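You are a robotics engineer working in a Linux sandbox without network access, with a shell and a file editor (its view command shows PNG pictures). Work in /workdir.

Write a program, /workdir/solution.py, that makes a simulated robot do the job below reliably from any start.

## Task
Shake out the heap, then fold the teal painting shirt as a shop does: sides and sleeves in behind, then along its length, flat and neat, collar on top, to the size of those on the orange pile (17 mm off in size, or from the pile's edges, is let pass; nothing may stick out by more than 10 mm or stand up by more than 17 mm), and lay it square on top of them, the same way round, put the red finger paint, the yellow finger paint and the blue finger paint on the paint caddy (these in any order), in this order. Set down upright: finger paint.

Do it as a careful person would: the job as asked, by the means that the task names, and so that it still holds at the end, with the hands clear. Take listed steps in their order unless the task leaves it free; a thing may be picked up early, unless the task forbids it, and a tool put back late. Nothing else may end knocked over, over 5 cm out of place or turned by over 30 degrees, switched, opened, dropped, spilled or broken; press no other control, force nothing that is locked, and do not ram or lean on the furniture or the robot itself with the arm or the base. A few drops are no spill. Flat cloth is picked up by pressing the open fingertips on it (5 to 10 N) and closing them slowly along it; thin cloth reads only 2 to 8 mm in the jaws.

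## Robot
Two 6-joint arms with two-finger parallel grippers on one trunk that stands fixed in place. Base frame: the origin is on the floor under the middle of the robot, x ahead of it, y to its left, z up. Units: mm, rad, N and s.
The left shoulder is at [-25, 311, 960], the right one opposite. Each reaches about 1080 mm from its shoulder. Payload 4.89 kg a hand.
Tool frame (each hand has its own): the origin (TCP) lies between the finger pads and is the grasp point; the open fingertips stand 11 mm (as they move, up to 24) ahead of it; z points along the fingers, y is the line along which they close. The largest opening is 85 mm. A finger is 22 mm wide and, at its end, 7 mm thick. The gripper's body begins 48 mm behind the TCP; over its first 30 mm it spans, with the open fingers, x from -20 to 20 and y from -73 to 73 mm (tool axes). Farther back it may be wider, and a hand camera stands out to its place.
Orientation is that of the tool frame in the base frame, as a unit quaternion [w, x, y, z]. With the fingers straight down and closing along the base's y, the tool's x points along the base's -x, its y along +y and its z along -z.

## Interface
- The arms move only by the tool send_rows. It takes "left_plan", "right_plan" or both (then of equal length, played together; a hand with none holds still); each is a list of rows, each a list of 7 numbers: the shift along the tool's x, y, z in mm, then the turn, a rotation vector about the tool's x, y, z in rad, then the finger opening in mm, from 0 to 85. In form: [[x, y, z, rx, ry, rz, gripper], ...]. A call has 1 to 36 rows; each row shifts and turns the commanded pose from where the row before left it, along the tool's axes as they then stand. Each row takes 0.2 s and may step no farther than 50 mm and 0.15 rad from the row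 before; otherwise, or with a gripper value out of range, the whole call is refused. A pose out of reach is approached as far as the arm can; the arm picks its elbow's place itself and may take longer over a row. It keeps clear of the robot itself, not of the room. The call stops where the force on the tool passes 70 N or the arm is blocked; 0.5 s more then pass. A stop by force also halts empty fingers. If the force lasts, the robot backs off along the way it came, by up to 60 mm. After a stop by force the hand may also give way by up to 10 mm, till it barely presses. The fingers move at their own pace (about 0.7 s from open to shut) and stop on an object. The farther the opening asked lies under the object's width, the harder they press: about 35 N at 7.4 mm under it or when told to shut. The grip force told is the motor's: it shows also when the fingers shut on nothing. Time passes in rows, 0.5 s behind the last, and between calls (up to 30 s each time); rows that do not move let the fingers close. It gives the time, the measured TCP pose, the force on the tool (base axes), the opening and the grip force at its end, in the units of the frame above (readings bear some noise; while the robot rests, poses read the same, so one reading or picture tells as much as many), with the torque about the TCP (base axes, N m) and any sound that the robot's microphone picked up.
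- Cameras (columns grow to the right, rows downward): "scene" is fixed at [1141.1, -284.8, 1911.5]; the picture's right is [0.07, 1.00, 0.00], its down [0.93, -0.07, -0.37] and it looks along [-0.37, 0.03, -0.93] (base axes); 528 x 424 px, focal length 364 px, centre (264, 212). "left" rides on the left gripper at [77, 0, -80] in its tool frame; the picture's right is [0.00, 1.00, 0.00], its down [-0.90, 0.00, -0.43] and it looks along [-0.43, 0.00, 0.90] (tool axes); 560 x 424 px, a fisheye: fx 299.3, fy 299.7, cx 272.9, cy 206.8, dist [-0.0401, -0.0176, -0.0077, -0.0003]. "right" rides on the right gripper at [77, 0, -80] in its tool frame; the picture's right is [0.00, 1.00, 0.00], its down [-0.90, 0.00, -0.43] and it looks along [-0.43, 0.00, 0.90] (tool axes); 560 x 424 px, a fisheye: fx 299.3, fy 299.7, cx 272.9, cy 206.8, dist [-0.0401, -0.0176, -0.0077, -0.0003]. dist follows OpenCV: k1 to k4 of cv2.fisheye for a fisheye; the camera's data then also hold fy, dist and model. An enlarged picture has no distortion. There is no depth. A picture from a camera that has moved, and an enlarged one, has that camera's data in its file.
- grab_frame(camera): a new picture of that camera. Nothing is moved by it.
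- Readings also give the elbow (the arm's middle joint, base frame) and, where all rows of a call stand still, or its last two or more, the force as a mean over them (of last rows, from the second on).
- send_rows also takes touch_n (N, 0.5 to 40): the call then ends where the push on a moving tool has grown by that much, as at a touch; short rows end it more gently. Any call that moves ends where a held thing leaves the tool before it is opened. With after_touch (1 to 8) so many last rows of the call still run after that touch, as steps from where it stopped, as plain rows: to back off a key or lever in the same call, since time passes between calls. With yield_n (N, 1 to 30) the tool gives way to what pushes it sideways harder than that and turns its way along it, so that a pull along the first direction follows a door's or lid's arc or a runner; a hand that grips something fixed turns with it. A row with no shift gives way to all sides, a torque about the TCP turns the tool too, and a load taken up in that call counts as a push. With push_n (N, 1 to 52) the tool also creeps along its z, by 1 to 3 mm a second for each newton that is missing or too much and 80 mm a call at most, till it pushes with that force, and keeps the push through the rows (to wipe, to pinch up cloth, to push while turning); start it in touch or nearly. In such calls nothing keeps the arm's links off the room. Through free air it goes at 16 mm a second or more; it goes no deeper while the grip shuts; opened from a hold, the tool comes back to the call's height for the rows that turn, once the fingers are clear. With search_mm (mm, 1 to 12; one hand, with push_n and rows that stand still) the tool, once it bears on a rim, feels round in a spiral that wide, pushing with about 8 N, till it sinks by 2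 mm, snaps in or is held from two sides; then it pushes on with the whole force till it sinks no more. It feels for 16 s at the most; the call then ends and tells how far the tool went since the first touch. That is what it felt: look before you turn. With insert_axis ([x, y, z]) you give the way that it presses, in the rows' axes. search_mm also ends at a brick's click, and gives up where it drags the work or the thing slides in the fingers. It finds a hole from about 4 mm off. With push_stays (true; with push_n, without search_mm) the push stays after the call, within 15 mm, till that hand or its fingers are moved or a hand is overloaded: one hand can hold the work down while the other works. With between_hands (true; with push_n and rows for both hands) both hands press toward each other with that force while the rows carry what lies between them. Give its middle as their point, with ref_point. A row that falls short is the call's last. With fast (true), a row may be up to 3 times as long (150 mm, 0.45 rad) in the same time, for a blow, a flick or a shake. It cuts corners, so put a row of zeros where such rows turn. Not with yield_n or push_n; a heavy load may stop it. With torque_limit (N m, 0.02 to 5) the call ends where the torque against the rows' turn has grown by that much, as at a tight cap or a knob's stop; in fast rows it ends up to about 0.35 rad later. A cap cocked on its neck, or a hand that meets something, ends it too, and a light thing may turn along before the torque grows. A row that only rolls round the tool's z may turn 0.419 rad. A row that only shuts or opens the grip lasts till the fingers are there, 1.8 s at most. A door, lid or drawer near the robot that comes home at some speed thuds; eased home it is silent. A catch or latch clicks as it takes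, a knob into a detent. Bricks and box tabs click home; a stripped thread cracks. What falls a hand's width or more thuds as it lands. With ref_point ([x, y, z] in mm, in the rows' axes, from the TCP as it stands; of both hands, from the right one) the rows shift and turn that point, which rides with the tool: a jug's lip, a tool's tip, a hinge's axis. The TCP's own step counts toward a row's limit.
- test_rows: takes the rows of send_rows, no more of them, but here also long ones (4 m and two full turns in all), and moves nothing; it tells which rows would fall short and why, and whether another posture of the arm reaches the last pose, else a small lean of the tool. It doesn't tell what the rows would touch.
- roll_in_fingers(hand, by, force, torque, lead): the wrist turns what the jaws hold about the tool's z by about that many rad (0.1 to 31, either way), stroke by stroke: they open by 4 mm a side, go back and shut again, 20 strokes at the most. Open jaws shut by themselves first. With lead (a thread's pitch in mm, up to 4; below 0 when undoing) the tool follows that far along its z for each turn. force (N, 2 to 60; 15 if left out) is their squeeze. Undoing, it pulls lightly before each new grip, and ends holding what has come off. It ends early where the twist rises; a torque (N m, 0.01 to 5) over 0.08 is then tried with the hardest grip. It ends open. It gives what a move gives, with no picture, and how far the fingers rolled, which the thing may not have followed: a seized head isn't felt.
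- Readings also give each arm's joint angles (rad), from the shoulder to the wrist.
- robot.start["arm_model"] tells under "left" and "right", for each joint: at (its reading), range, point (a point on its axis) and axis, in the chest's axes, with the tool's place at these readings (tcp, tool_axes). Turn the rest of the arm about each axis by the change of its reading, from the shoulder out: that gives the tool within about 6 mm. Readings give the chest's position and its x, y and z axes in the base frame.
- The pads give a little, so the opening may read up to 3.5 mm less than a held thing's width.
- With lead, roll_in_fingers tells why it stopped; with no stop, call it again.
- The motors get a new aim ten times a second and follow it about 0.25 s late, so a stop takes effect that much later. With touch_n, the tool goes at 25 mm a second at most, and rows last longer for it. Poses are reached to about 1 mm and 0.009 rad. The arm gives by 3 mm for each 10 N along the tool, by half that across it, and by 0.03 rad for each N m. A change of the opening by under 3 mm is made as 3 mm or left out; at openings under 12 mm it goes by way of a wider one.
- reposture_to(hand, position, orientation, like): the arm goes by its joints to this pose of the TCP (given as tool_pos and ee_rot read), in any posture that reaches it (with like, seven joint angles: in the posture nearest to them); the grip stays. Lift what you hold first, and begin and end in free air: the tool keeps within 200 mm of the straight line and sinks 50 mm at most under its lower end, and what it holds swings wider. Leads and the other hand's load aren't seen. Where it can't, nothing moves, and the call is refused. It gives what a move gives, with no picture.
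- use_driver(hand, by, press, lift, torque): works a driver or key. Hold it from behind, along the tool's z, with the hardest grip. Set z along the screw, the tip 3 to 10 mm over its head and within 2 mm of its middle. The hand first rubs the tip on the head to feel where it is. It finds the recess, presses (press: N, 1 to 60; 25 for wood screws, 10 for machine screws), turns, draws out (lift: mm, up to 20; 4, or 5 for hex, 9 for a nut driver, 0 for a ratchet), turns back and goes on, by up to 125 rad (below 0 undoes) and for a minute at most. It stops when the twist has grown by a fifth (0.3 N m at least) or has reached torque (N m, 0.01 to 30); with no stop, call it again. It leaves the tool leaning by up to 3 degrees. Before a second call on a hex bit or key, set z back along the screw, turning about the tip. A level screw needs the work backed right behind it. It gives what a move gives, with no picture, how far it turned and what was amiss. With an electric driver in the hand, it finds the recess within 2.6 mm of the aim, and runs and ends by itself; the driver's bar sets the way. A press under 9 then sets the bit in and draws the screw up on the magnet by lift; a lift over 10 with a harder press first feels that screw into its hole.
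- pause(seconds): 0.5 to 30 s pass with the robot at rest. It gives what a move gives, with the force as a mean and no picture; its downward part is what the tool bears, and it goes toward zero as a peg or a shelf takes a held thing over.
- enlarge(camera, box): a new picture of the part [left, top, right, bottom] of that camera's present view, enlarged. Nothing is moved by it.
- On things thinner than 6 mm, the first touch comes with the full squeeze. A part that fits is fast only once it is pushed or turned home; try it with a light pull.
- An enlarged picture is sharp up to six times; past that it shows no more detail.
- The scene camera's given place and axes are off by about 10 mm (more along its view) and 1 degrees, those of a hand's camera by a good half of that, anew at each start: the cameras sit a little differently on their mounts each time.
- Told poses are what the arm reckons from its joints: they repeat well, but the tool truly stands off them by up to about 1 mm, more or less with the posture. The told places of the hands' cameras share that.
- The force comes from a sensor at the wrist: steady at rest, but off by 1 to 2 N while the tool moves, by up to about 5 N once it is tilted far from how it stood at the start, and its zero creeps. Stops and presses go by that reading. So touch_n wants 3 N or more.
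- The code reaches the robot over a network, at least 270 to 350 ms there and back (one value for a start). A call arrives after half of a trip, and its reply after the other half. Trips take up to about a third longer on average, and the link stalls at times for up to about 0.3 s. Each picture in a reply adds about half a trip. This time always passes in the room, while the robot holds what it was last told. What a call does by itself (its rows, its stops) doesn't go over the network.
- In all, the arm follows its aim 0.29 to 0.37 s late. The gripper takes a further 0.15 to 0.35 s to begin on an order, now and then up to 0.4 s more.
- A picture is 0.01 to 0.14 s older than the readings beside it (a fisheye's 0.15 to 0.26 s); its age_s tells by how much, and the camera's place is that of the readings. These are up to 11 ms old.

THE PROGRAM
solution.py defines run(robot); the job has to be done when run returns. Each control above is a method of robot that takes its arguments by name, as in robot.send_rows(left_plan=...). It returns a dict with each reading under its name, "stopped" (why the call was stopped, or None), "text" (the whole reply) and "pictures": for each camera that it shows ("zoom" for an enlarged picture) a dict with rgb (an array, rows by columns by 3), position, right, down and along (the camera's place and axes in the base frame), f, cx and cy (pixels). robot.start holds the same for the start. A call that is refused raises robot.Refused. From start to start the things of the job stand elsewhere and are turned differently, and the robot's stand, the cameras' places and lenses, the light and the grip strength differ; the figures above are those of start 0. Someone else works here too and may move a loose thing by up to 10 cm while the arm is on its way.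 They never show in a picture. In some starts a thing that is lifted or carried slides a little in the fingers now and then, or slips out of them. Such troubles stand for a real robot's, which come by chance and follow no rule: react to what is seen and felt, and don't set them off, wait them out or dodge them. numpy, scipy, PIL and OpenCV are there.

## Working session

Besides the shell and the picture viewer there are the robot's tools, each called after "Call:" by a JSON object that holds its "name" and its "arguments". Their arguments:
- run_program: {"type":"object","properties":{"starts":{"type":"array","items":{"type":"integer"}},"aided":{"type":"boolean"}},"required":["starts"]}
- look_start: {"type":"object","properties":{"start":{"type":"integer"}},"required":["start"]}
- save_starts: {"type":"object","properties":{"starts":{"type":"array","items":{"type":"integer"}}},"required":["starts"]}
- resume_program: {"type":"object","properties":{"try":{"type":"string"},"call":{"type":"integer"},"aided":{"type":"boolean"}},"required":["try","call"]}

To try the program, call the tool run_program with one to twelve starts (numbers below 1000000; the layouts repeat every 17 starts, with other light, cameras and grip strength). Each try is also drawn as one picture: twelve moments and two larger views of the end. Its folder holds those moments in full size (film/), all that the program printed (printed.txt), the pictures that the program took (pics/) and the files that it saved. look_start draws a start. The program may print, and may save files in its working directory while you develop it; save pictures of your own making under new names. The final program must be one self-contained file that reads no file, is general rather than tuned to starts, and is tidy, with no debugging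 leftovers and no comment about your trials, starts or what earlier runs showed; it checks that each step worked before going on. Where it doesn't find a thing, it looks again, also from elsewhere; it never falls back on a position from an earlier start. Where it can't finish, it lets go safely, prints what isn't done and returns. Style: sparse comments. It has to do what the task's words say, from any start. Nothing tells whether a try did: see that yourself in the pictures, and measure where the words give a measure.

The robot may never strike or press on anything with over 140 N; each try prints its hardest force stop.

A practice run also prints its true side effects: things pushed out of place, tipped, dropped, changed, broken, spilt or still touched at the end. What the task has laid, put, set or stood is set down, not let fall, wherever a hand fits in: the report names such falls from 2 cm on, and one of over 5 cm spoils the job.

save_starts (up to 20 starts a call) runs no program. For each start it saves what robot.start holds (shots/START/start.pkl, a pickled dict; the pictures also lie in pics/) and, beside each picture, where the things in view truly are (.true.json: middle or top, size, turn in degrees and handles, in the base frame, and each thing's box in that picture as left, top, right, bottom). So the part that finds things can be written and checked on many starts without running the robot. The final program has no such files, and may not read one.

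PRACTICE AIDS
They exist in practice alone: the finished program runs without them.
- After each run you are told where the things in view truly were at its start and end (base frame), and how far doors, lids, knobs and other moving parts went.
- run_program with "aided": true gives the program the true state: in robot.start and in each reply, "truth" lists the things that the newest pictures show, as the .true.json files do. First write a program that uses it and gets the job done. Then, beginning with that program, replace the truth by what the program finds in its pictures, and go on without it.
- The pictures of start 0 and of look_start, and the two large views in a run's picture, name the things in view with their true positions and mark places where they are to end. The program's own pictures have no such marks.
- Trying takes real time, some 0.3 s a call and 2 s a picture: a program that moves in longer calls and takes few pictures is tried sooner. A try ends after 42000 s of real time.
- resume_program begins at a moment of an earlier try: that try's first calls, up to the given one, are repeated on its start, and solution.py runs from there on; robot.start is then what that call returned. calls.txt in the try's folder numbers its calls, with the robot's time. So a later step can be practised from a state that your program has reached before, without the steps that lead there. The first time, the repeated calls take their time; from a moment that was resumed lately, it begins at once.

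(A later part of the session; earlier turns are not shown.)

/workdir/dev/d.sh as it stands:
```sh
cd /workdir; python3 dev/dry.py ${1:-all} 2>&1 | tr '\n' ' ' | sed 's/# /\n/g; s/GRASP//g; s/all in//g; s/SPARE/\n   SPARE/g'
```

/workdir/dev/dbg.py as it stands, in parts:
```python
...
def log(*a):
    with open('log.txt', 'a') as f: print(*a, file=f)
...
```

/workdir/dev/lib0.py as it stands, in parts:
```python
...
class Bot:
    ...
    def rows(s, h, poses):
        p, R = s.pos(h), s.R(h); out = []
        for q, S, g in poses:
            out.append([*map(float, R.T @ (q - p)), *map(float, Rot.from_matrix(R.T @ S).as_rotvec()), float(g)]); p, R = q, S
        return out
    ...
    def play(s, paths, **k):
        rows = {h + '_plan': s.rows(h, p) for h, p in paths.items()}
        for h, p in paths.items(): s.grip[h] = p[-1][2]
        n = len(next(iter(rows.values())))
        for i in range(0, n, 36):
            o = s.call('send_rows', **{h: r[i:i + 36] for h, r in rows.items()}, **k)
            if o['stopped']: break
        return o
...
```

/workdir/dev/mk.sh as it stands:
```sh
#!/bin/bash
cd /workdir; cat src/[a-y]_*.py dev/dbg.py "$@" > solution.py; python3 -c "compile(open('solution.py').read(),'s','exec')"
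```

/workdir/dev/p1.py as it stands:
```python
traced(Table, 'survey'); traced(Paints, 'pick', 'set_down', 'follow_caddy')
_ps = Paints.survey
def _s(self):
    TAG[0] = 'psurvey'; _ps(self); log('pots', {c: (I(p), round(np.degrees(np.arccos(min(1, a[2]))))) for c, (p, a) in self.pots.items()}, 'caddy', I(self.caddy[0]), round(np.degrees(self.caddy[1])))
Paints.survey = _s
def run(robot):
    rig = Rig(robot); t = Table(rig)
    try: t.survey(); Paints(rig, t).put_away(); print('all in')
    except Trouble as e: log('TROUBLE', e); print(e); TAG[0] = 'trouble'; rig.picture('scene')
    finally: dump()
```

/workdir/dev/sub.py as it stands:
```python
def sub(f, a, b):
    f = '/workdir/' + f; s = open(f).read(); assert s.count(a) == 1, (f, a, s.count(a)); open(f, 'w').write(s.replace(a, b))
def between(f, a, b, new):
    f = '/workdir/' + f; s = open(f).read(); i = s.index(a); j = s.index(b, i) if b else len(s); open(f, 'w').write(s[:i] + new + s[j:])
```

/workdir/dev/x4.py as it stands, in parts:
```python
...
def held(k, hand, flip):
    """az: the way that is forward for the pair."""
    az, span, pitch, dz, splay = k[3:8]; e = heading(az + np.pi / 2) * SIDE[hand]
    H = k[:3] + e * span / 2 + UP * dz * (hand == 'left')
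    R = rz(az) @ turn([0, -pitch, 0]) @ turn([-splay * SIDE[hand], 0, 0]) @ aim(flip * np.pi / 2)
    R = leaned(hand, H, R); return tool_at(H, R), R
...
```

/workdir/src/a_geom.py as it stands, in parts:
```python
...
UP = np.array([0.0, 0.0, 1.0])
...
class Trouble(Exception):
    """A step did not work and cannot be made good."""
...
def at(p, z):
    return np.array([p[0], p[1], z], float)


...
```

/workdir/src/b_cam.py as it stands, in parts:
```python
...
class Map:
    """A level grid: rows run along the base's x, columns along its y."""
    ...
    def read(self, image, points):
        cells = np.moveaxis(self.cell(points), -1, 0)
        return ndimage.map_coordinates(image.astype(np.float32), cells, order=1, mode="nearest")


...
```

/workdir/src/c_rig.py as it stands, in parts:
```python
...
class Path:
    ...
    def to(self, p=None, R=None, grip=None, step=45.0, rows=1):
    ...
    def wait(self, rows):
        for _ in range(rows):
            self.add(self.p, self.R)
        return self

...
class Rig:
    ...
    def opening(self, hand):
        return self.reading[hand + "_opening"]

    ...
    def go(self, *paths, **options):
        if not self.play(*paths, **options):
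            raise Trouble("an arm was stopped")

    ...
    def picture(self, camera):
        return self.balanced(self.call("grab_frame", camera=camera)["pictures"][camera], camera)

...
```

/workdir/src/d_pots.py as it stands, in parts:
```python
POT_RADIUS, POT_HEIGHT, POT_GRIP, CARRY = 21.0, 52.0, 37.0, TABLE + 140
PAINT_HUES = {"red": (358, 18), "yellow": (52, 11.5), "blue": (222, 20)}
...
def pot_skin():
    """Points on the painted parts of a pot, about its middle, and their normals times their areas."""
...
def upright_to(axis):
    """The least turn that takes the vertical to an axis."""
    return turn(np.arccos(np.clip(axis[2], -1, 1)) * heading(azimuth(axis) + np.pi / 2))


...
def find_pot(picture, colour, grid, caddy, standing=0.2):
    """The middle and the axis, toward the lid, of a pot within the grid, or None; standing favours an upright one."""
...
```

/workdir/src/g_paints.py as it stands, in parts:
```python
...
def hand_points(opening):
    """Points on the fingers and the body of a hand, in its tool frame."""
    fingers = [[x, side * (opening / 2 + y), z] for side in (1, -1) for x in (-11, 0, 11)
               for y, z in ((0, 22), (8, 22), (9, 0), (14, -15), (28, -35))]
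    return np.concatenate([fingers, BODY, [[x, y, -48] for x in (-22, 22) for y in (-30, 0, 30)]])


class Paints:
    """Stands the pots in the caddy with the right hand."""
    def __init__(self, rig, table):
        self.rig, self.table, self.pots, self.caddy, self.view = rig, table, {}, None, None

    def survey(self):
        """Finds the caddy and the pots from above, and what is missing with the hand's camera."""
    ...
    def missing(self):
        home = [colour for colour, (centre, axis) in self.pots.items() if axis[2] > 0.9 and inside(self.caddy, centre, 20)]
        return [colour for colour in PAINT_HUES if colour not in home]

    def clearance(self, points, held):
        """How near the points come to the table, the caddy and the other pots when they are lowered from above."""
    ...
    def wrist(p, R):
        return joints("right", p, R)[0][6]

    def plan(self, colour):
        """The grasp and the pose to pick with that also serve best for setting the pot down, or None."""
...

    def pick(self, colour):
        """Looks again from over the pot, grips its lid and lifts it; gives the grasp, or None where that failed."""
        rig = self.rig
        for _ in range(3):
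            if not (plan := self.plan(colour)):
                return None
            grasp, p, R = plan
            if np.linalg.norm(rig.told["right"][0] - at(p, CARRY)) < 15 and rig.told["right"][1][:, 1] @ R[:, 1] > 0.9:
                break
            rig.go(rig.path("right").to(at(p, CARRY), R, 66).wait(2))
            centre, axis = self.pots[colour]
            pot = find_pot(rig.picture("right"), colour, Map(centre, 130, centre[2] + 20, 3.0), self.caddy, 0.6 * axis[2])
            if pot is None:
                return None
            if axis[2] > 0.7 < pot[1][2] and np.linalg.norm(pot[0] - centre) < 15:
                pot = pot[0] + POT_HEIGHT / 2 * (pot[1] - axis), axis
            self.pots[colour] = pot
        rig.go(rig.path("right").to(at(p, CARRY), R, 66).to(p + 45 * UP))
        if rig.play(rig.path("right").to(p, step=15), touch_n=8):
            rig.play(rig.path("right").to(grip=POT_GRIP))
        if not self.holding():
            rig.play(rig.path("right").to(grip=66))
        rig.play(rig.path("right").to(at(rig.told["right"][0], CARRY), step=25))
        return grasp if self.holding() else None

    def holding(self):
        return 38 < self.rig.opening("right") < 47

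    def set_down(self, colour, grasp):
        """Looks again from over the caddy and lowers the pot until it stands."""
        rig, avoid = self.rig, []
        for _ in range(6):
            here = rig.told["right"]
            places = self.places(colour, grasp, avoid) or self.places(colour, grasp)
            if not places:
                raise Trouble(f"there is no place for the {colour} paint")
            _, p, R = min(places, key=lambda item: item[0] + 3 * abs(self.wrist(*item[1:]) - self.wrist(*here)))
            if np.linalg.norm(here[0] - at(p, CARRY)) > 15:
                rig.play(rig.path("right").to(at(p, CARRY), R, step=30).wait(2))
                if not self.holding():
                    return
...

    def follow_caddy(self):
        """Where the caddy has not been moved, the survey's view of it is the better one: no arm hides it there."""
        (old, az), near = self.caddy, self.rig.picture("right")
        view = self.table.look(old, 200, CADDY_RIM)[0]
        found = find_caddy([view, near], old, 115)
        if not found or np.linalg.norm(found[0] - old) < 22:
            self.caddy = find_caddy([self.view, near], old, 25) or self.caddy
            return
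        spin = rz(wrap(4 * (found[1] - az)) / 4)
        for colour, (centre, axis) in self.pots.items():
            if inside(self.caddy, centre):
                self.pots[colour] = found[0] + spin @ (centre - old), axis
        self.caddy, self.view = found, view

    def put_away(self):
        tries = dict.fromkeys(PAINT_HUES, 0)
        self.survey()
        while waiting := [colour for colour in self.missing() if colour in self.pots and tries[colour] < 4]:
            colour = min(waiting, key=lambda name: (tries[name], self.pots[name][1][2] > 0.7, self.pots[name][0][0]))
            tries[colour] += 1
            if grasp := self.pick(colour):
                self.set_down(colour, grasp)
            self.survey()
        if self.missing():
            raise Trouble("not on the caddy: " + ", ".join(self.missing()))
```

```bash
cd /workdir && python3 - <<'P'
import glob,re
n=0
for f in sorted(glob.glob('runs/0[234]*/log.txt')):
    L=open(f).read()
    if '== set_down' not in L or f<'runs/024': continue
    out=[]
    for part in L.split('== pick')[1:]:
        g=re.search(r'-> pick (\S+)',part)
        if '== set_down' not in part: out.append('x' if 'left the' in part else '?'); continue
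        a,b=part.split('== set_down')
        zp=re.findall(r'r\[\d+,-?\d+,(\d+)\]F\S*o4\d',a)
        z=re.findall(r'changed.*?r\[\d+,-?\d+,(\d+)\]',b)
        out.append('/'.join(str(int(q)-int(zp[0])) for q in z) or '-')
    n+=1; print(f.split('start')[1][:3], *out, end=' | ')
print(n)
P
cat src/d_pots.py
```

```text
136 10 5 6 | 137 x 8 x 4 5 | 139 5 ? 4 5 | 142 4 4 5 | 144 5 ? 5 5 | 148 4 5 5 | 149 ? 2 2 5 | 150 5 5 ? 5 | 152 5 5 5 | 143 5 5 5 | 153 8 6 6 | 158 27 ? | 164 28 x 8 4 | 175 29 5 5 | 181 30 3 5 | 187 10 5 5 | 240 4 3 ? 5 | 249 32 3 5 | 272 10 5 5 | 273 5 ? 6 5 | 274 3 5 4 | 275 5 5 ? 5 | 276 4 ? 3 6 | 277 30 5 5 | 278 5 5 4 | 279 ? 5 5 5 | 281 5 5 5 | 284 3 5 ? 5 | 285 2 2 5 | 288 5 5 5 | 290 4 5 5 | 291 4 4 6 | 292 ? 5 6 5 | 293 5 3 6 | 295 5 5 5 | 296 5 5 5 | 302 2 2 6 | 305 5 x 5 5 | 307 4 ? 9 5 | 313 5 5 5 | 319 3 6 2 | 322 6 5 5 | 323 9 4 ? 5 | 324 5 5 6 | 325 4 5 5 | 327 5 3 ? ? ? ? | 328 30 5 5 | 330 ? 5 6 5 | 333 6 5 5 | 336 2 6 2 | 338 5 4 6 | 339 6 5 ? 5 | 353 2 x 3 5 | 356 5 5 5 | 381 5 ? 5 5 | 55
POT_RADIUS, POT_HEIGHT, POT_GRIP, CARRY = 21.0, 52.0, 37.0, TABLE + 140
PAINT_HUES = {"red": (358, 18), "yellow": (52, 11.5), "blue": (222, 20)}
CADDY, CADDY_FLOOR, CADDY_RIM = np.array([130.0, 125.0]), TABLE + 11, TABLE + 36


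def pot_skin():
    """Points on the painted parts of a pot, about its middle, and their normals times their areas."""
    skin = []
    for e in map(heading, rad(np.arange(0, 360, 10))):
        skin += [(20.5 * e + z * UP, 3 * 3.6 * e) for z in (-24.5, -21.5, -18.5, 9.5, 12.5, 15.5, 18.5, 21.5, 24.5)]
        skin += [(r * e + 26 * end * UP, 3 * 0.175 * r * end * UP) for r in np.arange(1.5, 21, 3) for end in (1, -1)]
    return [np.array(part) for part in zip(*skin)]


def upright_to(axis):
    """The least turn that takes the vertical to an axis."""
    return turn(np.arccos(np.clip(axis[2], -1, 1)) * heading(azimuth(axis) + np.pi / 2))


def paint(picture, colour):
    """How much each pixel looks like the paint."""
    h, s, v = hsv(cv2.GaussianBlur(picture.rgb, (0, 0), 0.8))
    hue, width = PAINT_HUES[colour]
    return (np.clip((width - hue_gap(h, hue)) / 3 + 0.5, 0, 1) * np.clip((s - 0.2) / 0.15, 0, 1) * (v > 0.1)).astype(np.float32)


def inside(caddy, p, margin=0.0):
    return bool((np.abs((p - caddy[0]) @ rz(caddy[1]))[:2] < CADDY / 2 - margin).all())


def find_pot(picture, colour, grid, caddy, standing=0.2):
    """The middle and the axis, toward the lid, of a pot within the grid, or None; standing favours an upright one."""
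    painted, origin = paint(picture, colour), picture.pose()[0]
    points, areas = pot_skin()

    def agreement(centres, axis):
        Q = upright_to(axis)
        normals = areas @ Q.T
        facing = np.maximum(0, normals @ unit(origin - centres.mean(0)))
        # Paint in the shade often doesn't show, so missing it costs little there.
        lit = np.clip(normals[:, 2] / np.linalg.norm(normals, axis=1), 0.15, 1)
        seen = picture.sample(centres[:, None] + points @ Q.T, painted)
        return (seen - lit * (1 - seen)) @ facing / (np.pi * POT_RADIUS ** 2)

    def resting(p, axis):
        return at(p, floor + POT_HEIGHT / 2 * abs(axis[2]) + POT_RADIUS * np.hypot(*axis[:2]))

    def refined(p, axis):
        def placed(x):
            leaning = unit(axis + upright_to(axis) @ [x[2], x[3], 0] / 40)
            leaning = leaning if axis[2] else unit(at(leaning, 0))
            return resting(p[:2] + x[:2], leaning), leaning

        fit = minimize(lambda x: 0.002 * np.hypot(x[2], x[3]) * abs(axis[2]) - agreement(placed(x)[0][None], placed(x)[1])[0],
                       np.zeros(4), method="Nelder-Mead", options=dict(initial_simplex=4 * np.eye(5, 4), xatol=0.2, fatol=0.002))
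        return -fit.fun, *placed(fit.x)

    cover = picture.sample(grid.points, painted)
    cover = ndimage.uniform_filter(cover, int(40 / grid.step)) - ndimage.uniform_filter(cover, int(90 / grid.step))
    seen = grid.place(np.unravel_index(np.argmax(cover), cover.shape))
    ring = at(seen, TABLE) + [[36 * heading(az) for az in rad(np.arange(0, 360, 10))]]
    floor = CADDY_FLOOR if inside(caddy, seen) else TABLE + 6 * (is_pale(picture.sample(ring)).mean() > 0.4)
    trials = []
    for axis in [UP] + [heading(az) for az in rad(np.arange(0, 360, 20))]:
        centres = Map(seen, 40, resting(seen, axis)[2], 4.0).points.reshape(-1, 3)
        scores = agreement(centres, axis)
        trials.append((scores.max() + axis[2], centres[scores.argmax()], axis))
    score, centre, axis = max((refined(p, axis) for _, p, axis in sorted(trials, key=lambda t: -t[0])[:3]),
                              key=lambda fit: fit[0] + standing * fit[2][2])
    return (centre, axis) if score > 0.4 else None


def rim_scores(picture, places, az, step):
    """How well a caddy fits at each place: its rim is light, and a dark wall shows on the camera's side of it."""
    tone = np.log(picture.sample(places).astype(np.float32)[..., :2].sum(-1) + 30)
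    view = (picture.pose()[0] - places) @ rz(az)
    score = 0.0
    for axis in (0, 1):
        ridge = -ndimage.gaussian_filter1d(tone, 2.2 / step, axis, order=2) / step ** 2
        wall = np.clip(view[..., axis] / view[..., 2] / 0.2, -1, 1)
        drop = tone - np.where(wall > 0, np.roll(tone, -round(5 / step), axis), np.roll(tone, round(5 / step), axis))
        line = np.tanh(ridge / 0.025) + np.abs(wall) * np.tanh(drop / 0.4)
        line = np.sqrt(np.maximum(0.01, ndimage.uniform_filter1d(line, int(106 / step), 1 - axis)))
        score += sum(np.roll(line, round(side * (CADDY[axis] / 2 - 2.5) / step), axis) for side in (1, -1)) / 4
    return score


def find_caddy(pictures, near, half):
    """The middle and heading of the caddy, or None."""
    headings = rad(np.arange(0, 180, 3))
    for step, reach in ((1.5, half), (1.0, 6)):
        grid, rim, fits = Map([0, 0], reach + 75, 0.0, step), int(72 / step), []
        for az in headings:
            places = at(near, CADDY_RIM) + grid.points @ rz(az).T
            score = np.mean([rim_scores(picture, places, az, step) for picture in pictures], axis=0)[rim:-rim, rim:-rim]
            fits.append((score.max(), places[rim:-rim, rim:-rim].reshape(-1, 3)[score.argmax()], az))
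        score, near, az = max(fits, key=lambda fit: fit[0])
        headings = az + rad(np.arange(-3, 4))
    return (near, az) if score > 0.8 else None
```

```bash
cd /workdir
python3 - <<'P'
exec(open('/workdir/dev/sub.py').read())
f='src/g_paints.py'
between(f, '    def pick(self, colour):', '    def follow_caddy', '''    def pick(self, colour):
        """Looks again from over the pot and grips its lid; gives the grasp, or None where that failed."""
        rig = self.rig
        for _ in range(3):
            if not (plan := self.plan(colour)):
                return None
            grasp, p, R = plan
            if np.linalg.norm(rig.told["right"][0] - at(p, OVER_POTS)) < 15 and rig.told["right"][1][:, 1] @ R[:, 1] > 0.9:
                break
            rig.go(rig.path("right").to(at(p, OVER_POTS), R, 66).wait(2))
            centre, axis = self.pots[colour]
            pot = find_pot(rig.picture("right"), colour, Map(centre, 130, centre[2] + 20, 3.0), self.caddy, 0.6 * axis[2])
            if pot is None:
                return None
            if axis[2] > 0.7 < pot[1][2] and np.linalg.norm(pot[0] - centre) < 15:
                pot = pot[0] + POT_HEIGHT / 2 * (pot[1] - axis), axis
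            self.pots[colour] = pot
        rig.go(rig.path("right").to(at(p, OVER_POTS), R, 66).to(p + 45 * UP))
        if rig.play(rig.path("right").to(p, step=15), touch_n=8):
            rig.play(rig.path("right").to(grip=POT_GRIP))
        if not self.holding():
            self.withdraw(66)
            return None
        centre, axis = self.pots[colour]
        self.load = np.concatenate([hand_points(44), (centre - p + pot_skin()[0] @ upright_to(axis).T) @ R])
        return grasp

    def holding(self):
        return 39 < self.rig.opening("right") < 47 and self.rig.reading["right_grip_force"] > 5

    def withdraw(self, opening):
        rig = self.rig
        rig.play(rig.path("right").to(grip=opening))
        rig.go(rig.path("right").to(at(rig.told["right"][0], OVER_POTS), step=18))

    def carry(self, colour, p, R):
        """Takes the pot over its place, no higher than it must go; tells whether it is still held."""
        for lift in (38, 64, 90) if len(self.pots) == len(PAINT_HUES) else (90,):
            path = self.rig.path("right")
            rising = len(path.to(at(path.p, p[2] + lift), step=22).rows)
            path.to(p + lift * UP, R, step=22)
            if min(self.clearance(q + self.load @ S.T, colour) for q, S, _ in path.rows[rising - 1:]) > 7:
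                break
        self.rig.play(path.wait(2))
        return self.holding()

    def set_down(self, colour, grasp):
        """Looks again from over the caddy and lowers the pot until it stands; tells whether it was held till then."""
        rig, avoid = self.rig, []
        for _ in range(6):
            here = rig.told["right"]
            places = self.places(colour, grasp, avoid) or self.places(colour, grasp)
            if not places:
                raise Trouble(f"there is no place for the {colour} paint")
            _, p, R = min(places, key=lambda item: item[0] + 3 * abs(self.wrist(*item[1:]) - self.wrist(*here)))
            if np.linalg.norm((here[0] - p)[:2]) > 15:
                if not self.carry(colour, p, R):
                    return False
                self.follow_caddy()
                continue
            for inward in (0.0, 0.3):
                spot = p + inward * at(self.caddy[0] - p, 0)
                if self.carry(colour, spot, R):
                    rig.play(rig.path("right").to(spot - 8 * UP, step=10), touch_n=4)
                if not self.holding() or rig.told["right"][0][2] < p[2] + 15:
                    return self.holding()
            avoid.append(p)
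        raise Trouble(f"the {colour} paint could not be set down")

''')
between(f, '    def put_away', None, '''    def put_away(self):
        """A pot that slips from the fingers is taken up and set down again, wherever it has landed."""
        tries, slipped = dict.fromkeys(PAINT_HUES, 0), dict.fromkeys(PAINT_HUES, False)
        self.survey()
        while waiting := [colour for colour in self.pots if (colour in self.missing() or slipped[colour]) and tries[colour] < 5]:
            colour = min(waiting, key=lambda name: (tries[name], self.pots[name][1][2] > 0.7,
                                                    np.linalg.norm(self.pots[name][0] - self.caddy[0])))
            tries[colour] += 1
            if grasp := self.pick(colour):
                slipped[colour] = not self.set_down(colour, grasp)
                self.withdraw(52)
            self.survey()
        if self.missing():
            raise Trouble("not on the caddy: " + ", ".join(self.missing()))
''')
sub(f, 'self.rig, self.table, self.pots, self.caddy, self.view = rig, table, {}, None, None', 'self.rig, self.table, self.pots = rig, table, {}\n        self.caddy = self.view = self.load = None')
P
grep -n "CARRY" src/*.py dev/dry.py dev/p1.py dev/e15.py | cut -c1-160; sed -i 's/\bCARRY\b/OVER_POTS/g' src/*.py; sed -i "s/o{l\[h+'_opening'\]}\"/o{l[h+'_opening']}g{l.get(h+'_grip_force', 0):.0f}\"/" dev/dbg.py; grep -n "_opening" dev/dbg.py | cut -c1-200; cat dev/dry.py
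```

```text
src/d_pots.py:1:POT_RADIUS, POT_HEIGHT, POT_GRIP, CARRY = 21.0, 52.0, 37.0, TABLE + 140
src/e_hands.py:182:            if p[2] > CARRY + 20:
src/e_hands.py:185:                rig.play(rig.path(hand).to(at(P, 1050), lean_to_reach(hand, at(P, 1050), R), step=25).to(at(P, CARRY), R, step=25))
src/g_paints.py:64:            reach = min(spare("right", p, R), spare("right", at(p, CARRY), R))
20:        f"|{h[0]}{I(l[h+'_tool_pos'])}F{I(l[h+'_force'])}o{l[h+'_opening']}g{l.get(h+'_grip_force', 0):.0f}".replace(' ', '') for h in HANDS if h + '_plan' in k or k.get('hand') == h) + extra)
"""Dry run of solution.py against a fake robot that follows the rows, with made-up shirt masks."""
import sys, pickle, json, os, numpy as np
from scipy.spatial.transform import Rotation as Ro
src = open('/workdir/solution.py').read()
class Fake:
    class Refused(Exception): pass
    def __init__(f, s):
        f.start = pickle.load(open(f'/workdir/shots/{s}/start.pkl', 'rb')); f.st = dict(f.start); f.t = 0; f.st.pop('pictures')
        f.things = json.load(open(f'/workdir/shots/{s}/pics/000_scene.true.json'))['things']; f.st['stopped'] = None
    def send_rows(f, fast=False, touch_n=None, **k):
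        for h in ('left', 'right'):
            if h + '_plan' not in k: continue
            w, x, y, z = f.st[h + '_ee_rot']; R = Ro.from_quat([x, y, z, w]); p = np.array(f.st[h + '_tool_pos']); rows = k[h + '_plan']; assert len(rows) <= 36
            for i, r in enumerate(rows):
                if np.linalg.norm(r[:3]) > 50 * (3 if fast else 1) or np.linalg.norm(r[3:6]) > .15 * (3 if fast else 1): print('TOO LONG', h, i, np.round(r, 2), 't', f.t)
                p = p + R.apply(r[:3]); R = R * Ro.from_rotvec(r[3:6])
            x, y, z, w = R.as_quat(); f.st[h + '_ee_rot'] = [w, x, y, z]; f.st[h + '_tool_pos'] = list(p); f.st[h + '_opening'] = 41 if rows[-1][6] == 37 else max(5.4, rows[-1][6]); f.st[h + '_force'] = [0, 0, 9 * (p[2] < 770)]
        f.t += .2 * len(rows) + 1.2; f.st['time'] = round(f.t, 1); return dict(f.st)
    def grab_frame(f, camera): return dict(f.st, pictures={camera: f.start['pictures'][camera]})
    def enlarge(f, camera, box): return dict(f.st, pictures={'zoom': f.start['pictures'][camera]})
    def pause(f, seconds): return dict(f.st)
os.makedirs('/tmp/dry', exist_ok=True); os.chdir('/tmp/dry')
for s in (range(17) if sys.argv[1] == 'all' else map(int, sys.argv[1].split(','))):
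    open('log.txt', 'w').close(); g = {}; exec(src, g); F = Fake(s); g['F'] = F; g['LAYOUT'] = s; exec(open('/workdir/dev/hook.py').read(), g); g['run'](F)
    print('#', s, 't', round(F.t), ''.join('\n' + l[:170].rstrip() for l in open('log.txt') if len(sys.argv) > 2 or any(w in l for w in ('SPARE', 'SHORT', 'TROUBLE', 'GRASP', 'ahead'))))
```

```bash
cd /workdir && python3 - <<'P'
exec(open('/workdir/dev/sub.py').read())
sub('dev/dry.py', "f.st[h + '_force'] = [0, 0, 9 * (p[2] < 770)]", "f.st[h + '_force'] = [0, 0, 9 * (p[2] < 770)]; f.st[h + '_grip_force'] = 25")
P
cat > dev/p2.py <<'E'
_pc = Paints.carry
def _pcl(s, colour, p, R):
    r = _pc(s, colour, p, R); log('  GRASP', colour[0], round(s.rig.told['right'][0][2] - p[2])); return r
Paints.carry = _pcl
E
dev/mk.sh dev/p1.py dev/p2.py; time dev/d.sh
```

```text
 
0 t 334     y 38    y 38  yellow [ 30. 180.]    r 38    r 38  red [ 20. 180.]    b 38    b 38  blue [20.  0.]    y 38  yellow [20.  0.]    r 38  red [ 20. 180.]    b 38  blue [20.  0.]    y 38  yellow [20.  0.]    r 38  red [ 20. 180.]    b 38  blue [20.  0.]    y 38  yellow [20.  0.]    r 38  red [ 20. 180.]    b 38  blue [20.  0.]    y 38  yellow [20.  0.]    r 38  red [ 20. 180.]    b 38  blue [20.  0.]  
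1 t 323     y 38    y 38  yellow [ 30. 180.]    r 38    r 38  red [40.  0.]    b 38    b 38  blue [ 10. 180.]    y 38  yellow [40.  0.]    b 38  blue [ 10. 180.]    r 38  red [ 30. 180.]    y 38  yellow [40.  0.]    b 38  blue [ 10. 180.]    r 38  red [ 30. 180.]    y 38  yellow [40.  0.]    b 38  blue [ 10. 180.]    r 38  red [ 30. 180.]    y 38  yellow [40.  0.]    b 38  blue [ 10. 180.]    r 38  red [ 30. 180.]  
2 t 324     y 38    y 38  yellow [20.  0.]    r 38    r 38  red [ 20. 180.]    b 38    b 38  blue [0. 0.]    r 38  red [ 30. 180.]    y 38  yellow [20.  0.]    b 38  blue [0. 0.]    r 38  red [ 30. 180.]    y 38  yellow [20.  0.]    b 38  blue [0. 0.]    r 38  red [ 30. 180.]    y 38  yellow [20.  0.]    b 38  blue [0. 0.]    r 38  red [ 30. 180.]    y 38  yellow [20.  0.]    b 38  blue [0. 0.]  
3 t 334     r 38    r 38  red [20.  0.]    y 64    y 38  yellow [ 20. 180.]    b 38    b 38  blue [10.  0.]    r 38  red [20.  0.]    y 38  yellow [ 20. 180.]    b 38  blue [10.  0.]    r 38  red [20.  0.]    y 38  yellow [ 20. 180.]    b 38  blue [10.  0.]    r 38  red [20.  0.]    y 38  yellow [ 20. 180.]    b 38  blue [10.  0.]    r 38  red [20.  0.]    y 38  yellow [ 20. 180.]    b 38  blue [10.  0.]  
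4 t 325     r 38    r 38  red [ 10. 180.]    y 64    y 38  yellow [10.  0.]    b 38    b 38  blue [0. 0.]    r 38  red [ 20. 180.]    b 38  blue [0. 0.]    y 38  yellow [20.  0.]    r 38  red [ 20. 180.]    b 38  blue [0. 0.]    y 38  yellow [20.  0.]    r 38  red [ 20. 180.]    b 38  blue [0. 0.]    y 38  yellow [20.  0.]    r 38  red [ 20. 180.]    b 38  blue [0. 0.]    y 38  yellow [20.  0.]  
5 t 264     b 64    b 38  blue [30.  0.]    y 38    y 38  yellow [ 30. 180.]    r 64    r 64  red [40.  0.]    r 64  red [40.  0.]    y 38  yellow [ 30. 180.]    r 64  red [40.  0.]    y 38  yellow [ 30. 180.]    r 64  red [40.  0.]    y 38  yellow [ 30. 180.]    r 64  red [40.  0.]    y 38  yellow [ 30. 180.]  
6 t 327     y 38    y 38  yellow [ 40. 180.]    r 38    r 38  red [40.  0.]    b 38    b 38  blue [ 20. 180.]    r 38  red [50.  0.]    y 38  yellow [30.  0.]    b 38  blue [ 20. 180.]    r 38  red [50.  0.]    y 38  yellow [30.  0.]    b 38  blue [ 20. 180.]    r 38  red [50.  0.]    y 38  yellow [30.  0.]    b 38  blue [ 20. 180.]    r 38  red [50.  0.]    y 38  yellow [30.  0.]    b 38  blue [ 20. 180.]  
7 t 340     y 38    y 38  yellow [20.  0.]    r 38    r 38  red [ 20. 180.]    b 38    b 38  blue [10.  0.]    y 38  yellow [20.  0.]    r 38  red [ 20. 180.]    b 38  blue [10.  0.]    y 38  yellow [20.  0.]    r 38  red [ 20. 180.]    b 38  blue [10.  0.]    y 38  yellow [20.  0.]    r 38  red [ 20. 180.]    b 38  blue [10.  0.]    y 38  yellow [20.  0.]    r 38  red [ 20. 180.]    b 38  blue [10.  0.]  
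8 t 323     r 38    r 38  red [ 20. 180.]    y 64    y 38  yellow [10.  0.]    b 38    b 38  blue [10.  0.]    r 38  red [ 10. 180.]    b 38  blue [0. 0.]    y 38  yellow [20.  0.]    r 38  red [ 10. 180.]    b 38  blue [0. 0.]    y 38  yellow [20.  0.]    r 38  red [ 10. 180.]    b 38  blue [0. 0.]    y 38  yellow [20.  0.]    r 38  red [ 10. 180.]    b 38  blue [0. 0.]    y 38  yellow [20.  0.]  
9 t 329     r 38    r 38  red [20.  0.]    y 38    y 38  yellow [10.  0.]    b 38    b 38  blue [ 10. 180.]    r 38  red [10.  0.]    y 38  yellow [10.  0.]    b 38  blue [ 10. 180.]    r 38  red [10.  0.]    y 38  yellow [10.  0.]    b 38  blue [ 10. 180.]    r 38  red [10.  0.]    y 38  yellow [10.  0.]    b 38  blue [ 10. 180.]    r 38  red [10.  0.]    y 38  yellow [10.  0.]    b 38  blue [ 10. 180.]  
10 t 317     r 38    r 38  red [ 10. 180.]    y 64    y 38  yellow [10.  0.]    b 38    b 38  blue [10.  0.]    y 38  yellow [10.  0.]    r 38  red [ 10. 180.]    b 38  blue [10.  0.]    y 38  yellow [10.  0.]    r 38  red [ 10. 180.]    b 38  blue [10.  0.]    y 38  yellow [10.  0.]    r 38  red [ 10. 180.]    b 38  blue [10.  0.]    y 38  yellow [10.  0.]    r 38  red [ 10. 180.]    b 38  blue [10.  0.]  
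11 t 332     b 64    b 38  blue [ 30. 180.]    y 38    y 38  yellow [ 40. 180.]    r 64    r 64  red [30.  0.]    b 64  blue [ 50. 180.]    y 38    y 38  yellow [ 10. 180.]    r 38  red [ 40. 180.]    b 38  blue [ 30. 180.]    r 38  red [ 40. 180.]    y 38  yellow [ 10. 180.]    b 38  blue [ 30. 180.]    r 38  red [ 40. 180.]    y 38  yellow [ 10. 180.]    b 38  blue [ 30. 180.]    r 38  red [ 40. 180.]    y 38  yellow [ 10. 180.]  
12 t 323     r 38    r 38  red [ 20. 180.]    y 64    y 38  yellow [10.  0.]    b 38    b 38  blue [10.  0.]    r 38  red [ 10. 180.]    b 38  blue [0. 0.]    y 38  yellow [10.  0.]    r 38  red [ 10. 180.]    b 38  blue [0. 0.]    y 38  yellow [10.  0.]    r 38  red [ 10. 180.]    b 38  blue [0. 0.]    y 38  yellow [10.  0.]    r 38  red [ 10. 180.]    b 38  blue [0. 0.]    y 38  yellow [10.  0.]  
13 t 333     y 38    y 38  yellow [30.  0.]    r 38    r 38  red [ 20. 180.]    b 38    b 38  blue [20.  0.]    r 38  red [ 20. 180.]    b 38  blue [20.  0.]    y 38  yellow [30.  0.]    r 38  red [ 20. 180.]    b 38  blue [20.  0.]    y 38  yellow [30.  0.]    r 38  red [ 20. 180.]    b 38  blue [20.  0.]    y 38  yellow [30.  0.]    r 38  red [ 20. 180.]    b 38  blue [20.  0.]    y 38  yellow [30.  0.]  
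14 t 320     r 38    r 38  red [ 20. 180.]    y 64    y 38  yellow [10.  0.]    b 38    b 38  blue [0. 0.]    r 38  red [ 10. 180.]    y 38  yellow [10.  0.]    b 38  blue [0. 0.]    r 38  red [ 10. 180.]    y 38  yellow [10.  0.]    b 38  blue [0. 0.]    r 38  red [ 10. 180.]    y 38  yellow [10.  0.]    b 38  blue [0. 0.]    r 38  red [ 10. 180.]    y 38  yellow [10.  0.]    b 38  blue [0. 0.]  
15 t 323     y 38    y 38  yellow [10.  0.]    r 38    r 38  red [ 10. 180.]    b 38    b 38  blue [10.  0.]    y 38  yellow [10.  0.]    r 38  red [ 10. 180.]    b 38  blue [10.  0.]    y 38  yellow [10.  0.]    r 38  red [ 10. 180.]    b 38  blue [10.  0.]    y 38  yellow [10.  0.]    r 38  red [ 10. 180.]    b 38  blue [10.  0.]    y 38  yellow [10.  0.]    r 38  red [ 10. 180.]    b 38  blue [10.  0.]  
16 t 319     r 38    r 38  red [ 20. 180.]    y 38    y 38  yellow [10.  0.]    b 38    b 38  blue [0. 0.]    r 38  red [ 20. 180.]    b 38    b 38  blue [ 10. 180.]    y 38  yellow [20.  0.]    r 38  red [ 20. 180.]    y 38  yellow [20.  0.]    b 38  blue [ 10. 180.]    r 38  red [ 20. 180.]    y 38  yellow [20.  0.]    b 38  blue [ 10. 180.]    r 38  red [ 20. 180.]    y 38  yellow [20.  0.]    b 38  blue [ 10. 180.] 
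real	4m37.081s
user	4m36.912s
sys	0m0.316s
```

```bash
cd /workdir && grep -n "set_down" dev/hook.py
```

```text
25:_sd = Paints.set_down
28:Paints.set_down = _set
```

Call:
{"name": "run_program", "arguments": {"starts": [524,137,164,305,353,328,323,275], "aided": true}}

```text
start 524: the program ran to its end; ended at 121 s after 58 calls; force stops 0; side effects: none; picture: runs/044_start524/film.png
truly, at the start (base frame, mm): teal painting shirt middle [787.0, 341.0, 772.0], its own corners (two of the hem, then the upper outer ends) [[703.0, 322.0, 742.0], [779.0, 344.0, 741.0], [839.0, 243.0, 741.0], [728.0, 412.0, 741.0]], the middle of its top edge [878.0, 316.0, 742.0], 21% lying open; finger paint middle [757.0, -604.0, 772.0], turned 29.0 degrees; paint caddy middle [925.0, -622.0, 761.0], turned -106.0 degrees; finger paint middle [756.0, -699.0, 772.0], turned -81.0 degrees; finger paint middle [683.0, -666.0, 772.0], turned -81.0 degrees; paint board middle [794.0, -650.0, 743.0], turned -81.0 degrees
truly, at the end (base frame, mm): teal painting shirt middle [787.0, 341.0, 772.0], its own corners (two of the hem, then the upper outer ends) [[703.0, 322.0, 742.0], [779.0, 344.0, 741.0], [839.0, 243.0, 741.0], [728.0, 412.0, 741.0]], the middle of its top edge [878.0, 316.0, 742.0], 21% lying open; finger paint middle [946.0, -658.0, 777.0], turned 34.0 degrees; paint caddy middle [925.0, -622.0, 761.0], turned -106.0 degrees; finger paint middle [960.0, -604.0, 777.0], turned -74.0 degrees; finger paint middle [891.0, -644.0, 777.0], turned -69.0 degrees; paint board middle [794.0, -650.0, 743.0], turned -81.0 degrees; folded painting shirt middle [886.0, 71.0, 771.0], turned -104.0 degrees
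all in

start 137: the program ran to its end; ended at 126 s after 58 calls; force stops 0; side effects: none; picture: runs/044_start137/film.png
truly, at the start (base frame, mm): teal painting shirt middle [866.0, 495.0, 772.0], its own corners (two of the hem, then the upper outer ends) [[781.0, 479.0, 742.0], [858.0, 499.0, 741.0], [914.0, 396.0, 741.0], [809.0, 568.0, 741.0]], the middle of its top edge [956.0, 467.0, 742.0], 20% lying open; finger paint middle [833.0, -443.0, 772.0], turned -97.0 degrees; paint caddy middle [1002.0, -512.0, 761.0], turned -17.0 degrees; finger paint middle [825.0, -535.0, 772.0], turned -80.0 degrees; finger paint middle [757.0, -474.0, 772.0], turned -97.0 degrees; paint board middle [868.0, -489.0, 743.0], turned -97.0 degrees
truly, at the end (base frame, mm): teal painting shirt middle [866.0, 495.0, 772.0], its own corners (two of the hem, then the upper outer ends) [[781.0, 479.0, 742.0], [858.0, 499.0, 741.0], [914.0, 396.0, 741.0], [809.0, 568.0, 741.0]], the middle of its top edge [956.0, 467.0, 742.0], 20% lying open; finger paint middle [1025.0, -546.0, 777.0], turned -97.0 degrees; paint caddy middle [1002.0, -512.0, 761.0], turned -17.0 degrees; finger paint middle [1037.0, -495.0, 777.0], turned -74.0 degrees; finger paint middle [973.0, -530.0, 777.0], turned -95.0 degrees; paint board middle [868.0, -489.0, 743.0], turned -97.0 degrees; folded painting shirt middle [926.0, 199.0, 771.0], turned -89.0 degrees; folded painting shirt middle [937.0, 191.0, 750.0], turned -92.0 degrees
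all in

start 164: the program ran to its end; ended at 125 s after 58 calls; force stops 0; side effects: none; picture: runs/044_start164/film.png
truly, at the start (base frame, mm): teal painting shirt middle [817.0, 239.0, 772.0], its own corners (two of the hem, then the upper outer ends) [[734.0, 215.0, 742.0], [808.0, 242.0, 741.0], [875.0, 145.0, 741.0], [752.0, 306.0, 741.0]], the middle of its top edge [909.0, 220.0, 742.0], 20% lying open; finger paint middle [752.0, -688.0, 772.0], turned -82.0 degrees; paint caddy middle [954.0, -719.0, 761.0], turned -12.0 degrees; finger paint middle [780.0, -766.0, 772.0], turned 47.0 degrees; finger paint middle [606.0, -757.0, 760.0], turned -91.0 degrees; folded painting shirt middle [837.0, -50.0, 771.0], turned -105.0 degrees; folded painting shirt middle [844.0, -62.0, 750.0], turned -107.0 degrees
truly, at the end (base frame, mm): teal painting shirt middle [817.0, 239.0, 772.0], its own corners (two of the hem, then the upper outer ends) [[734.0, 215.0, 742.0], [808.0, 242.0, 741.0], [875.0, 145.0, 741.0], [752.0, 306.0, 741.0]], the middle of its top edge [909.0, 220.0, 742.0], 20% lying open; finger paint middle [923.0, -739.0, 779.0], turned -72.0 degrees; paint caddy middle [954.0, -719.0, 761.0], turned -12.0 degrees; finger paint middle [989.0, -696.0, 774.0], turned 32.0 degrees; finger paint middle [976.0, -754.0, 775.0], turned -18.0 degrees; paint board middle [798.0, -724.0, 743.0], turned -82.0 degrees; folded painting shirt middle [837.0, -50.0, 771.0], turned -105.0 degrees; folded painting shirt middle [844.0, -62.0, 750.0], turned -107.0 degrees
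all in

start 305: the program ran to its end; ended at 115 s after 58 calls; force stops 0; side effects: none; picture: runs/044_start305/film.png
truly, at the start (base frame, mm): teal painting shirt middle [788.0, 496.0, 772.0], its own corners (two of the hem, then the upper outer ends) [[703.0, 483.0, 742.0], [780.0, 500.0, 741.0], [833.0, 395.0, 741.0], [733.0, 571.0, 741.0]], the middle of its top edge [877.0, 465.0, 742.0], 20% lying open; finger paint middle [869.0, -434.0, 772.0], turned -81.0 degrees; paint caddy middle [958.0, -512.0, 761.0], turned -107.0 degrees; finger paint middle [826.0, -516.0, 772.0], turned -107.0 degrees; finger paint middle [751.0, -435.0, 772.0], turned -127.0 degrees; paint board middle [881.0, -489.0, 743.0], turned -107.0 degrees; folded painting shirt middle [945.0, 218.0, 771.0], turned -106.0 degrees; folded painting shirt middle [952.0, 207.0, 750.0], turned -108.0 degrees
truly, at the end (base frame, mm): teal painting shirt middle [788.0, 496.0, 772.0], its own corners (two of the hem, then the upper outer ends) [[703.0, 483.0, 742.0], [780.0, 500.0, 741.0], [833.0, 395.0, 741.0], [733.0, 571.0, 741.0]], the middle of its top edge [877.0, 465.0, 742.0], 20% lying open; finger paint middle [976.0, -548.0, 777.0], turned -102.0 degrees; paint caddy middle [958.0, -512.0, 761.0], turned -107.0 degrees; finger paint middle [992.0, -495.0, 777.0], turned -103.0 degrees; finger paint middle [924.0, -534.0, 777.0], turned -130.0 degrees; paint board middle [881.0, -489.0, 743.0], turned -107.0 degrees; folded painting shirt middle [945.0, 218.0, 771.0], turned -106.0 degrees
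all in

start 353: the program ran to its end; ended at 137 s after 66 calls; force stops 0; side effects: none; picture: runs/044_start353/film.png
truly, at the start (base frame, mm): teal painting shirt middle [854.0, 490.0, 772.0], its own corners (two of the hem, then the upper outer ends) [[768.0, 479.0, 742.0], [846.0, 494.0, 741.0], [897.0, 388.0, 741.0], [801.0, 566.0, 741.0]], the middle of its top edge [942.0, 457.0, 742.0], 20% lying open; finger paint middle [808.0, -417.0, 772.0], turned -67.0 degrees; paint caddy middle [1007.0, -501.0, 759.0], turned 119.0 degrees; finger paint middle [836.0, -497.0, 772.0], turned -67.0 degrees; finger paint middle [758.0, -482.0, 772.0], turned -67.0 degrees; paint board middle [861.0, -441.0, 743.0], turned -67.0 degrees
truly, at the end (base frame, mm): teal painting shirt middle [854.0, 490.0, 772.0], its own corners (two of the hem, then the upper outer ends) [[768.0, 479.0, 742.0], [846.0, 494.0, 741.0], [897.0, 388.0, 741.0], [801.0, 566.0, 741.0]], the middle of its top edge [942.0, 457.0, 742.0], 20% lying open; finger paint middle [1014.0, -451.0, 778.0], turned -136.0 degrees; paint caddy middle [1007.0, -499.0, 759.0], turned 120.0 degrees; finger paint middle [1049.0, -510.0, 773.0], turned -63.0 degrees; finger paint middle [998.0, -534.0, 774.0], turned -74.0 degrees; paint board middle [861.0, -440.0, 743.0], turned -67.0 degrees; folded painting shirt middle [883.0, 233.0, 771.0], turned -85.0 degrees; folded painting shirt middle [897.0, 229.0, 750.0], turned -87.0 degrees
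not on the caddy: blue

start 328: the program ran to its end; ended at 122 s after 58 calls; force stops 0; side effects: none; picture: runs/044_start328/film.png
truly, at the start (base frame, mm): teal painting shirt middle [789.0, 138.0, 772.0], its own corners (two of the hem, then the upper outer ends) [[702.0, 131.0, 742.0], [781.0, 143.0, 741.0], [828.0, 35.0, 741.0], [738.0, 217.0, 741.0]], the middle of its top edge [876.0, 103.0, 742.0], 21% lying open; finger paint middle [776.0, -796.0, 772.0], turned -80.0 degrees; paint caddy middle [929.0, -868.0, 761.0], turned -69.0 degrees; finger paint middle [773.0, -866.0, 772.0], turned -163.0 degrees; finger paint middle [595.0, -793.0, 759.0], turned 88.0 degrees
truly, at the end (base frame, mm): teal painting shirt middle [789.0, 138.0, 772.0], its own corners (two of the hem, then the upper outer ends) [[702.0, 131.0, 742.0], [781.0, 143.0, 741.0], [828.0, 35.0, 741.0], [738.0, 217.0, 741.0]], the middle of its top edge [876.0, 103.0, 742.0], 21% lying open; finger paint middle [944.0, -833.0, 777.0], turned -87.0 degrees; paint caddy middle [929.0, -868.0, 761.0], turned -69.0 degrees; finger paint middle [904.0, -908.0, 777.0], turned 153.0 degrees; finger paint middle [966.0, -886.0, 777.0], turned -100.0 degrees; paint board middle [796.0, -838.0, 743.0], turned -97.0 degrees; folded painting shirt middle [837.0, -130.0, 771.0], turned -61.0 degrees; folded painting shirt middle [849.0, -136.0, 750.0], turned -64.0 degrees
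all in

start 323: the program ran to its end; ended at 146 s after 67 calls; force stops 0; side effects: none; picture: runs/044_start323/film.png
truly, at the start (base frame, mm): teal painting shirt middle [737.0, 237.0, 772.0], its own corners (two of the hem, then the upper outer ends) [[652.0, 223.0, 742.0], [729.0, 241.0, 741.0], [783.0, 137.0, 741.0], [681.0, 311.0, 741.0]], the middle of its top edge [826.0, 207.0, 742.0], 21% lying open; finger paint middle [767.0, -667.0, 772.0], turned -73.0 degrees; paint caddy middle [957.0, -681.0, 761.0], turned 20.0 degrees; finger paint middle [787.0, -749.0, 772.0], turned -73.0 degrees; finger paint middle [666.0, -760.0, 769.0], turned -111.0 degrees; folded painting shirt middle [891.0, -37.0, 771.0], turned -90.0 degrees
truly, at the end (base frame, mm): teal painting shirt middle [737.0, 237.0, 772.0], its own corners (two of the hem, then the upper outer ends) [[652.0, 223.0, 742.0], [729.0, 241.0, 741.0], [783.0, 137.0, 741.0], [681.0, 311.0, 741.0]], the middle of its top edge [826.0, 207.0, 742.0], 21% lying open; finger paint middle [976.0, -647.0, 777.0], turned -60.0 degrees; paint caddy middle [957.0, -681.0, 761.0], turned 20.0 degrees; finger paint middle [995.0, -695.0, 777.0], turned -63.0 degrees; finger paint middle [955.0, -715.0, 777.0], turned -119.0 degrees; paint board middle [817.0, -695.0, 743.0], turned -73.0 degrees; folded painting shirt middle [891.0, -37.0, 771.0], turned -90.0 degrees
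all in

start 275: the program ran to its end; ended at 150 s after 67 calls; force stops 0; side effects: none; picture: runs/044_start275/film.png
truly, at the start (base frame, mm): teal painting shirt middle [861.0, 192.0, 772.0], its own corners (two of the hem, then the upper outer ends) [[777.0, 173.0, 742.0], [853.0, 195.0, 741.0], [914.0, 95.0, 741.0], [801.0, 263.0, 741.0]], the middle of its top edge [952.0, 168.0, 742.0], 20% lying open; finger paint middle [779.0, -731.0, 772.0], turned -67.0 degrees; paint caddy middle [933.0, -715.0, 761.0], turned 94.0 degrees; finger paint middle [807.0, -811.0, 772.0], turned -67.0 degrees; finger paint middle [726.0, -816.0, 772.0], turned 31.0 degrees; folded painting shirt middle [901.0, -95.0, 771.0], turned -97.0 degrees; folded painting shirt middle [910.0, -111.0, 750.0], turned -100.0 degrees
truly, at the end (base frame, mm): teal painting shirt middle [861.0, 192.0, 772.0], its own corners (two of the hem, then the upper outer ends) [[777.0, 173.0, 742.0], [853.0, 195.0, 741.0], [914.0, 95.0, 741.0], [801.0, 263.0, 741.0]], the middle of its top edge [952.0, 168.0, 742.0], 20% lying open; finger paint middle [909.0, -747.0, 777.0], turned -65.0 degrees; paint caddy middle [933.0, -715.0, 761.0], turned 94.0 degrees; finger paint middle [966.0, -742.0, 777.0], turned -29.0 degrees; finger paint middle [961.0, -685.0, 777.0], turned 48.0 degrees; paint board middle [833.0, -754.0, 743.0], turned -67.0 degrees; folded painting shirt middle [901.0, -95.0, 771.0], turned -97.0 degrees; folded painting shirt middle [910.0, -111.0, 750.0], turned -100.0 degrees
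all in
```

```bash
cd /workdir && sed -n 25,28p dev/hook.py; tail -32 runs/044_start353/log.txt | cut -c1-150 | grep -v "^=="; for r in runs/044_*; do echo $r $(grep GRASP $r/log.txt | awk '{printf "%s%s ", $2, $3}') $(grep -o "o[0-9.]*g[0-9]*" $r/log.txt | sort | uniq -c | sort -rn | head -7 | awk '{printf "%s ", $2}'); done; sed -n 1,12p dev/pv.py | cut -c1-220
```

```text
_sd = Paints.set_down
def _set(s, c, g):
    _sd(s, c, g); _P[c] = at(s.rig.told['right'][0], 780), UP; log('GRASP', c, np.degrees(g[:2]).round())
Paints.set_down = _set
39 send r5 t=75.1 |r[1011,-446,841]F[-1,0,0]o41.5g19
  GRASP r 38
42 send r4 t=79.0 |r[1014,-450,840]F[-1,-1,0]o41.5g18
  GRASP r 38
43 send r5 t=81.8 stopped in row 5 (right hand): the force on the tool changed by as muc|r[1014,-451,804]F[0,-1,2]o41.5g18
  -> set_down True
44 send r2 t=83.3 |r[1013,-451,802]F[-1,-1,1]o52.4g0
45 send r2 t=85.3 |r[1014,-450,879]F[-1,-1,0]o52.4g0
46 send r4 t=89.4 |l[541,267,960]F[0,0,0]o85.2g0|r[571,-341,960]F[0,-1,0]o52.4g0
pots {'red': ([1016, -450, 777], 1), 'yellow': ([1051, -508, 777], 0), 'blue': ([758, -478, 772], 1)} caddy [1001, -483, 776] 120
48 send r6 t=97.0 |r[757,-476,880]F[0,-1,0]o66.3g0
50 send r2 t=100.3 |r[756,-480,843]F[0,-1,1]o66.3g0
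51 send r2 t=103.0 |r[756,-480,797]F[-1,-1,1]o66.3g0
52 send r2 t=104.9 |r[756,-480,798]F[-1,-1,1]o41.2g18
  -> pick 0.3 0 0.0
53 send r3 t=108.9 |r[991,-521,840]F[-1,0,0]o41.2g18
  GRASP b 38
56 send r4 t=112.6 |r[994,-532,840]F[0,0,0]o41.2g18
  GRASP b 38
57 send r4 t=115.5 stopped in row 5 (right hand): the force on the tool changed by as muc|r[995,-533,800]F[-1,-1,1]o41.2g18
  -> set_down True
58 send r3 t=117.2 |r[995,-533,800]F[-1,0,0]o52.1g0
59 send r2 t=119.2 |r[995,-533,880]F[-1,-1,0]o52.1g0
60 send r4 t=123.1 |l[541,267,960]F[0,0,0]o85.2g0|r[572,-343,961]F[0,-1,0]o52.1g0
62 send r8 t=132.3 |r[827,-295,987]F[0,0,1]o85.2g0
64 send r3 t=135.5 |r[828,-496,987]F[0,0,1]o85.2g0
pots {'red': ([1016, -450, 777], 1), 'yellow': ([1051, -508, 777], 0)} caddy [1009, -497, 776] 120
TROUBLE not on the caddy: blue
runs/044_start137 y38 y38 r38 r38 b38 b38 o85.2g0 o66.5g0 o41.7g19 o52.4g0 o52.0g0 o41.1g19 o41.1g18
runs/044_start164 b64 b38 y38 y38 r38 r38 o85.2g0 o41.6g18 o66.4g0 o52.4g0 o66.0g0 o52.0g0 o44.0g19
runs/044_start275 y64 y38 b64 b38 r38 r38 o85.3g0 o66.4g0 o41.6g16 o65.9g0 o52.4g0 o41.2g16 o51.9g0
runs/044_start305 r38 r38 y38 y38 b38 b38 o85.2g0 o41.6g18 o52.0g0 o66.4g0 o66.0g0 o52.4g0 o41.2g19
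runs/044_start323 y38 y38 b64 b38 r38 r38 o85.2g0 o66.4g0 o52.4g0 o41.6g16 o41.2g16 o41.6g18 o66.0g0
runs/044_start328 b64 b38 y38 y38 r38 r38 o85.1g0 o66.2g0 o52.5g0 o41.1g17 o65.9g0 o52.2g0 o41.4g17
runs/044_start353 y38 y38 y38 r38 r38 b38 b38 o85.2g0 o66.3g0 o41.5g18 o52.4g0 o41.2g18 o52.1g0 o41.5g19
runs/044_start524 r38 r38 y64 y38 b38 b38 o85.2g0 o52.4g0 o66.3g0 o41.5g21 o41.5g20 o66.0g0 o52.1g0
"""Helpers to look at the pictures of dev runs."""
import pickle, sys, numpy as np, glob
from PIL import Image, ImageDraw
exec(''.join(open(f).read() for f in sorted(glob.glob('/workdir/src/[a-d]_*.py'))))
def load(run, raw=False):
    E = pickle.load(open(f'/workdir/runs/{run}/pics.pkl', 'rb')); r = Rig.__new__(Rig); r.gains = {}
    for e in [] if raw else E: r.mounts = e['mounts']; e['data'] = r.balanced(e['data'], e['cam']).data
    return E
def pic(e): return Picture(e['data'], e['cam'], e['mounts'])
def teal(e):
    for t in e['truth'] or []:
        if 'teal' in t['name']: return t
```

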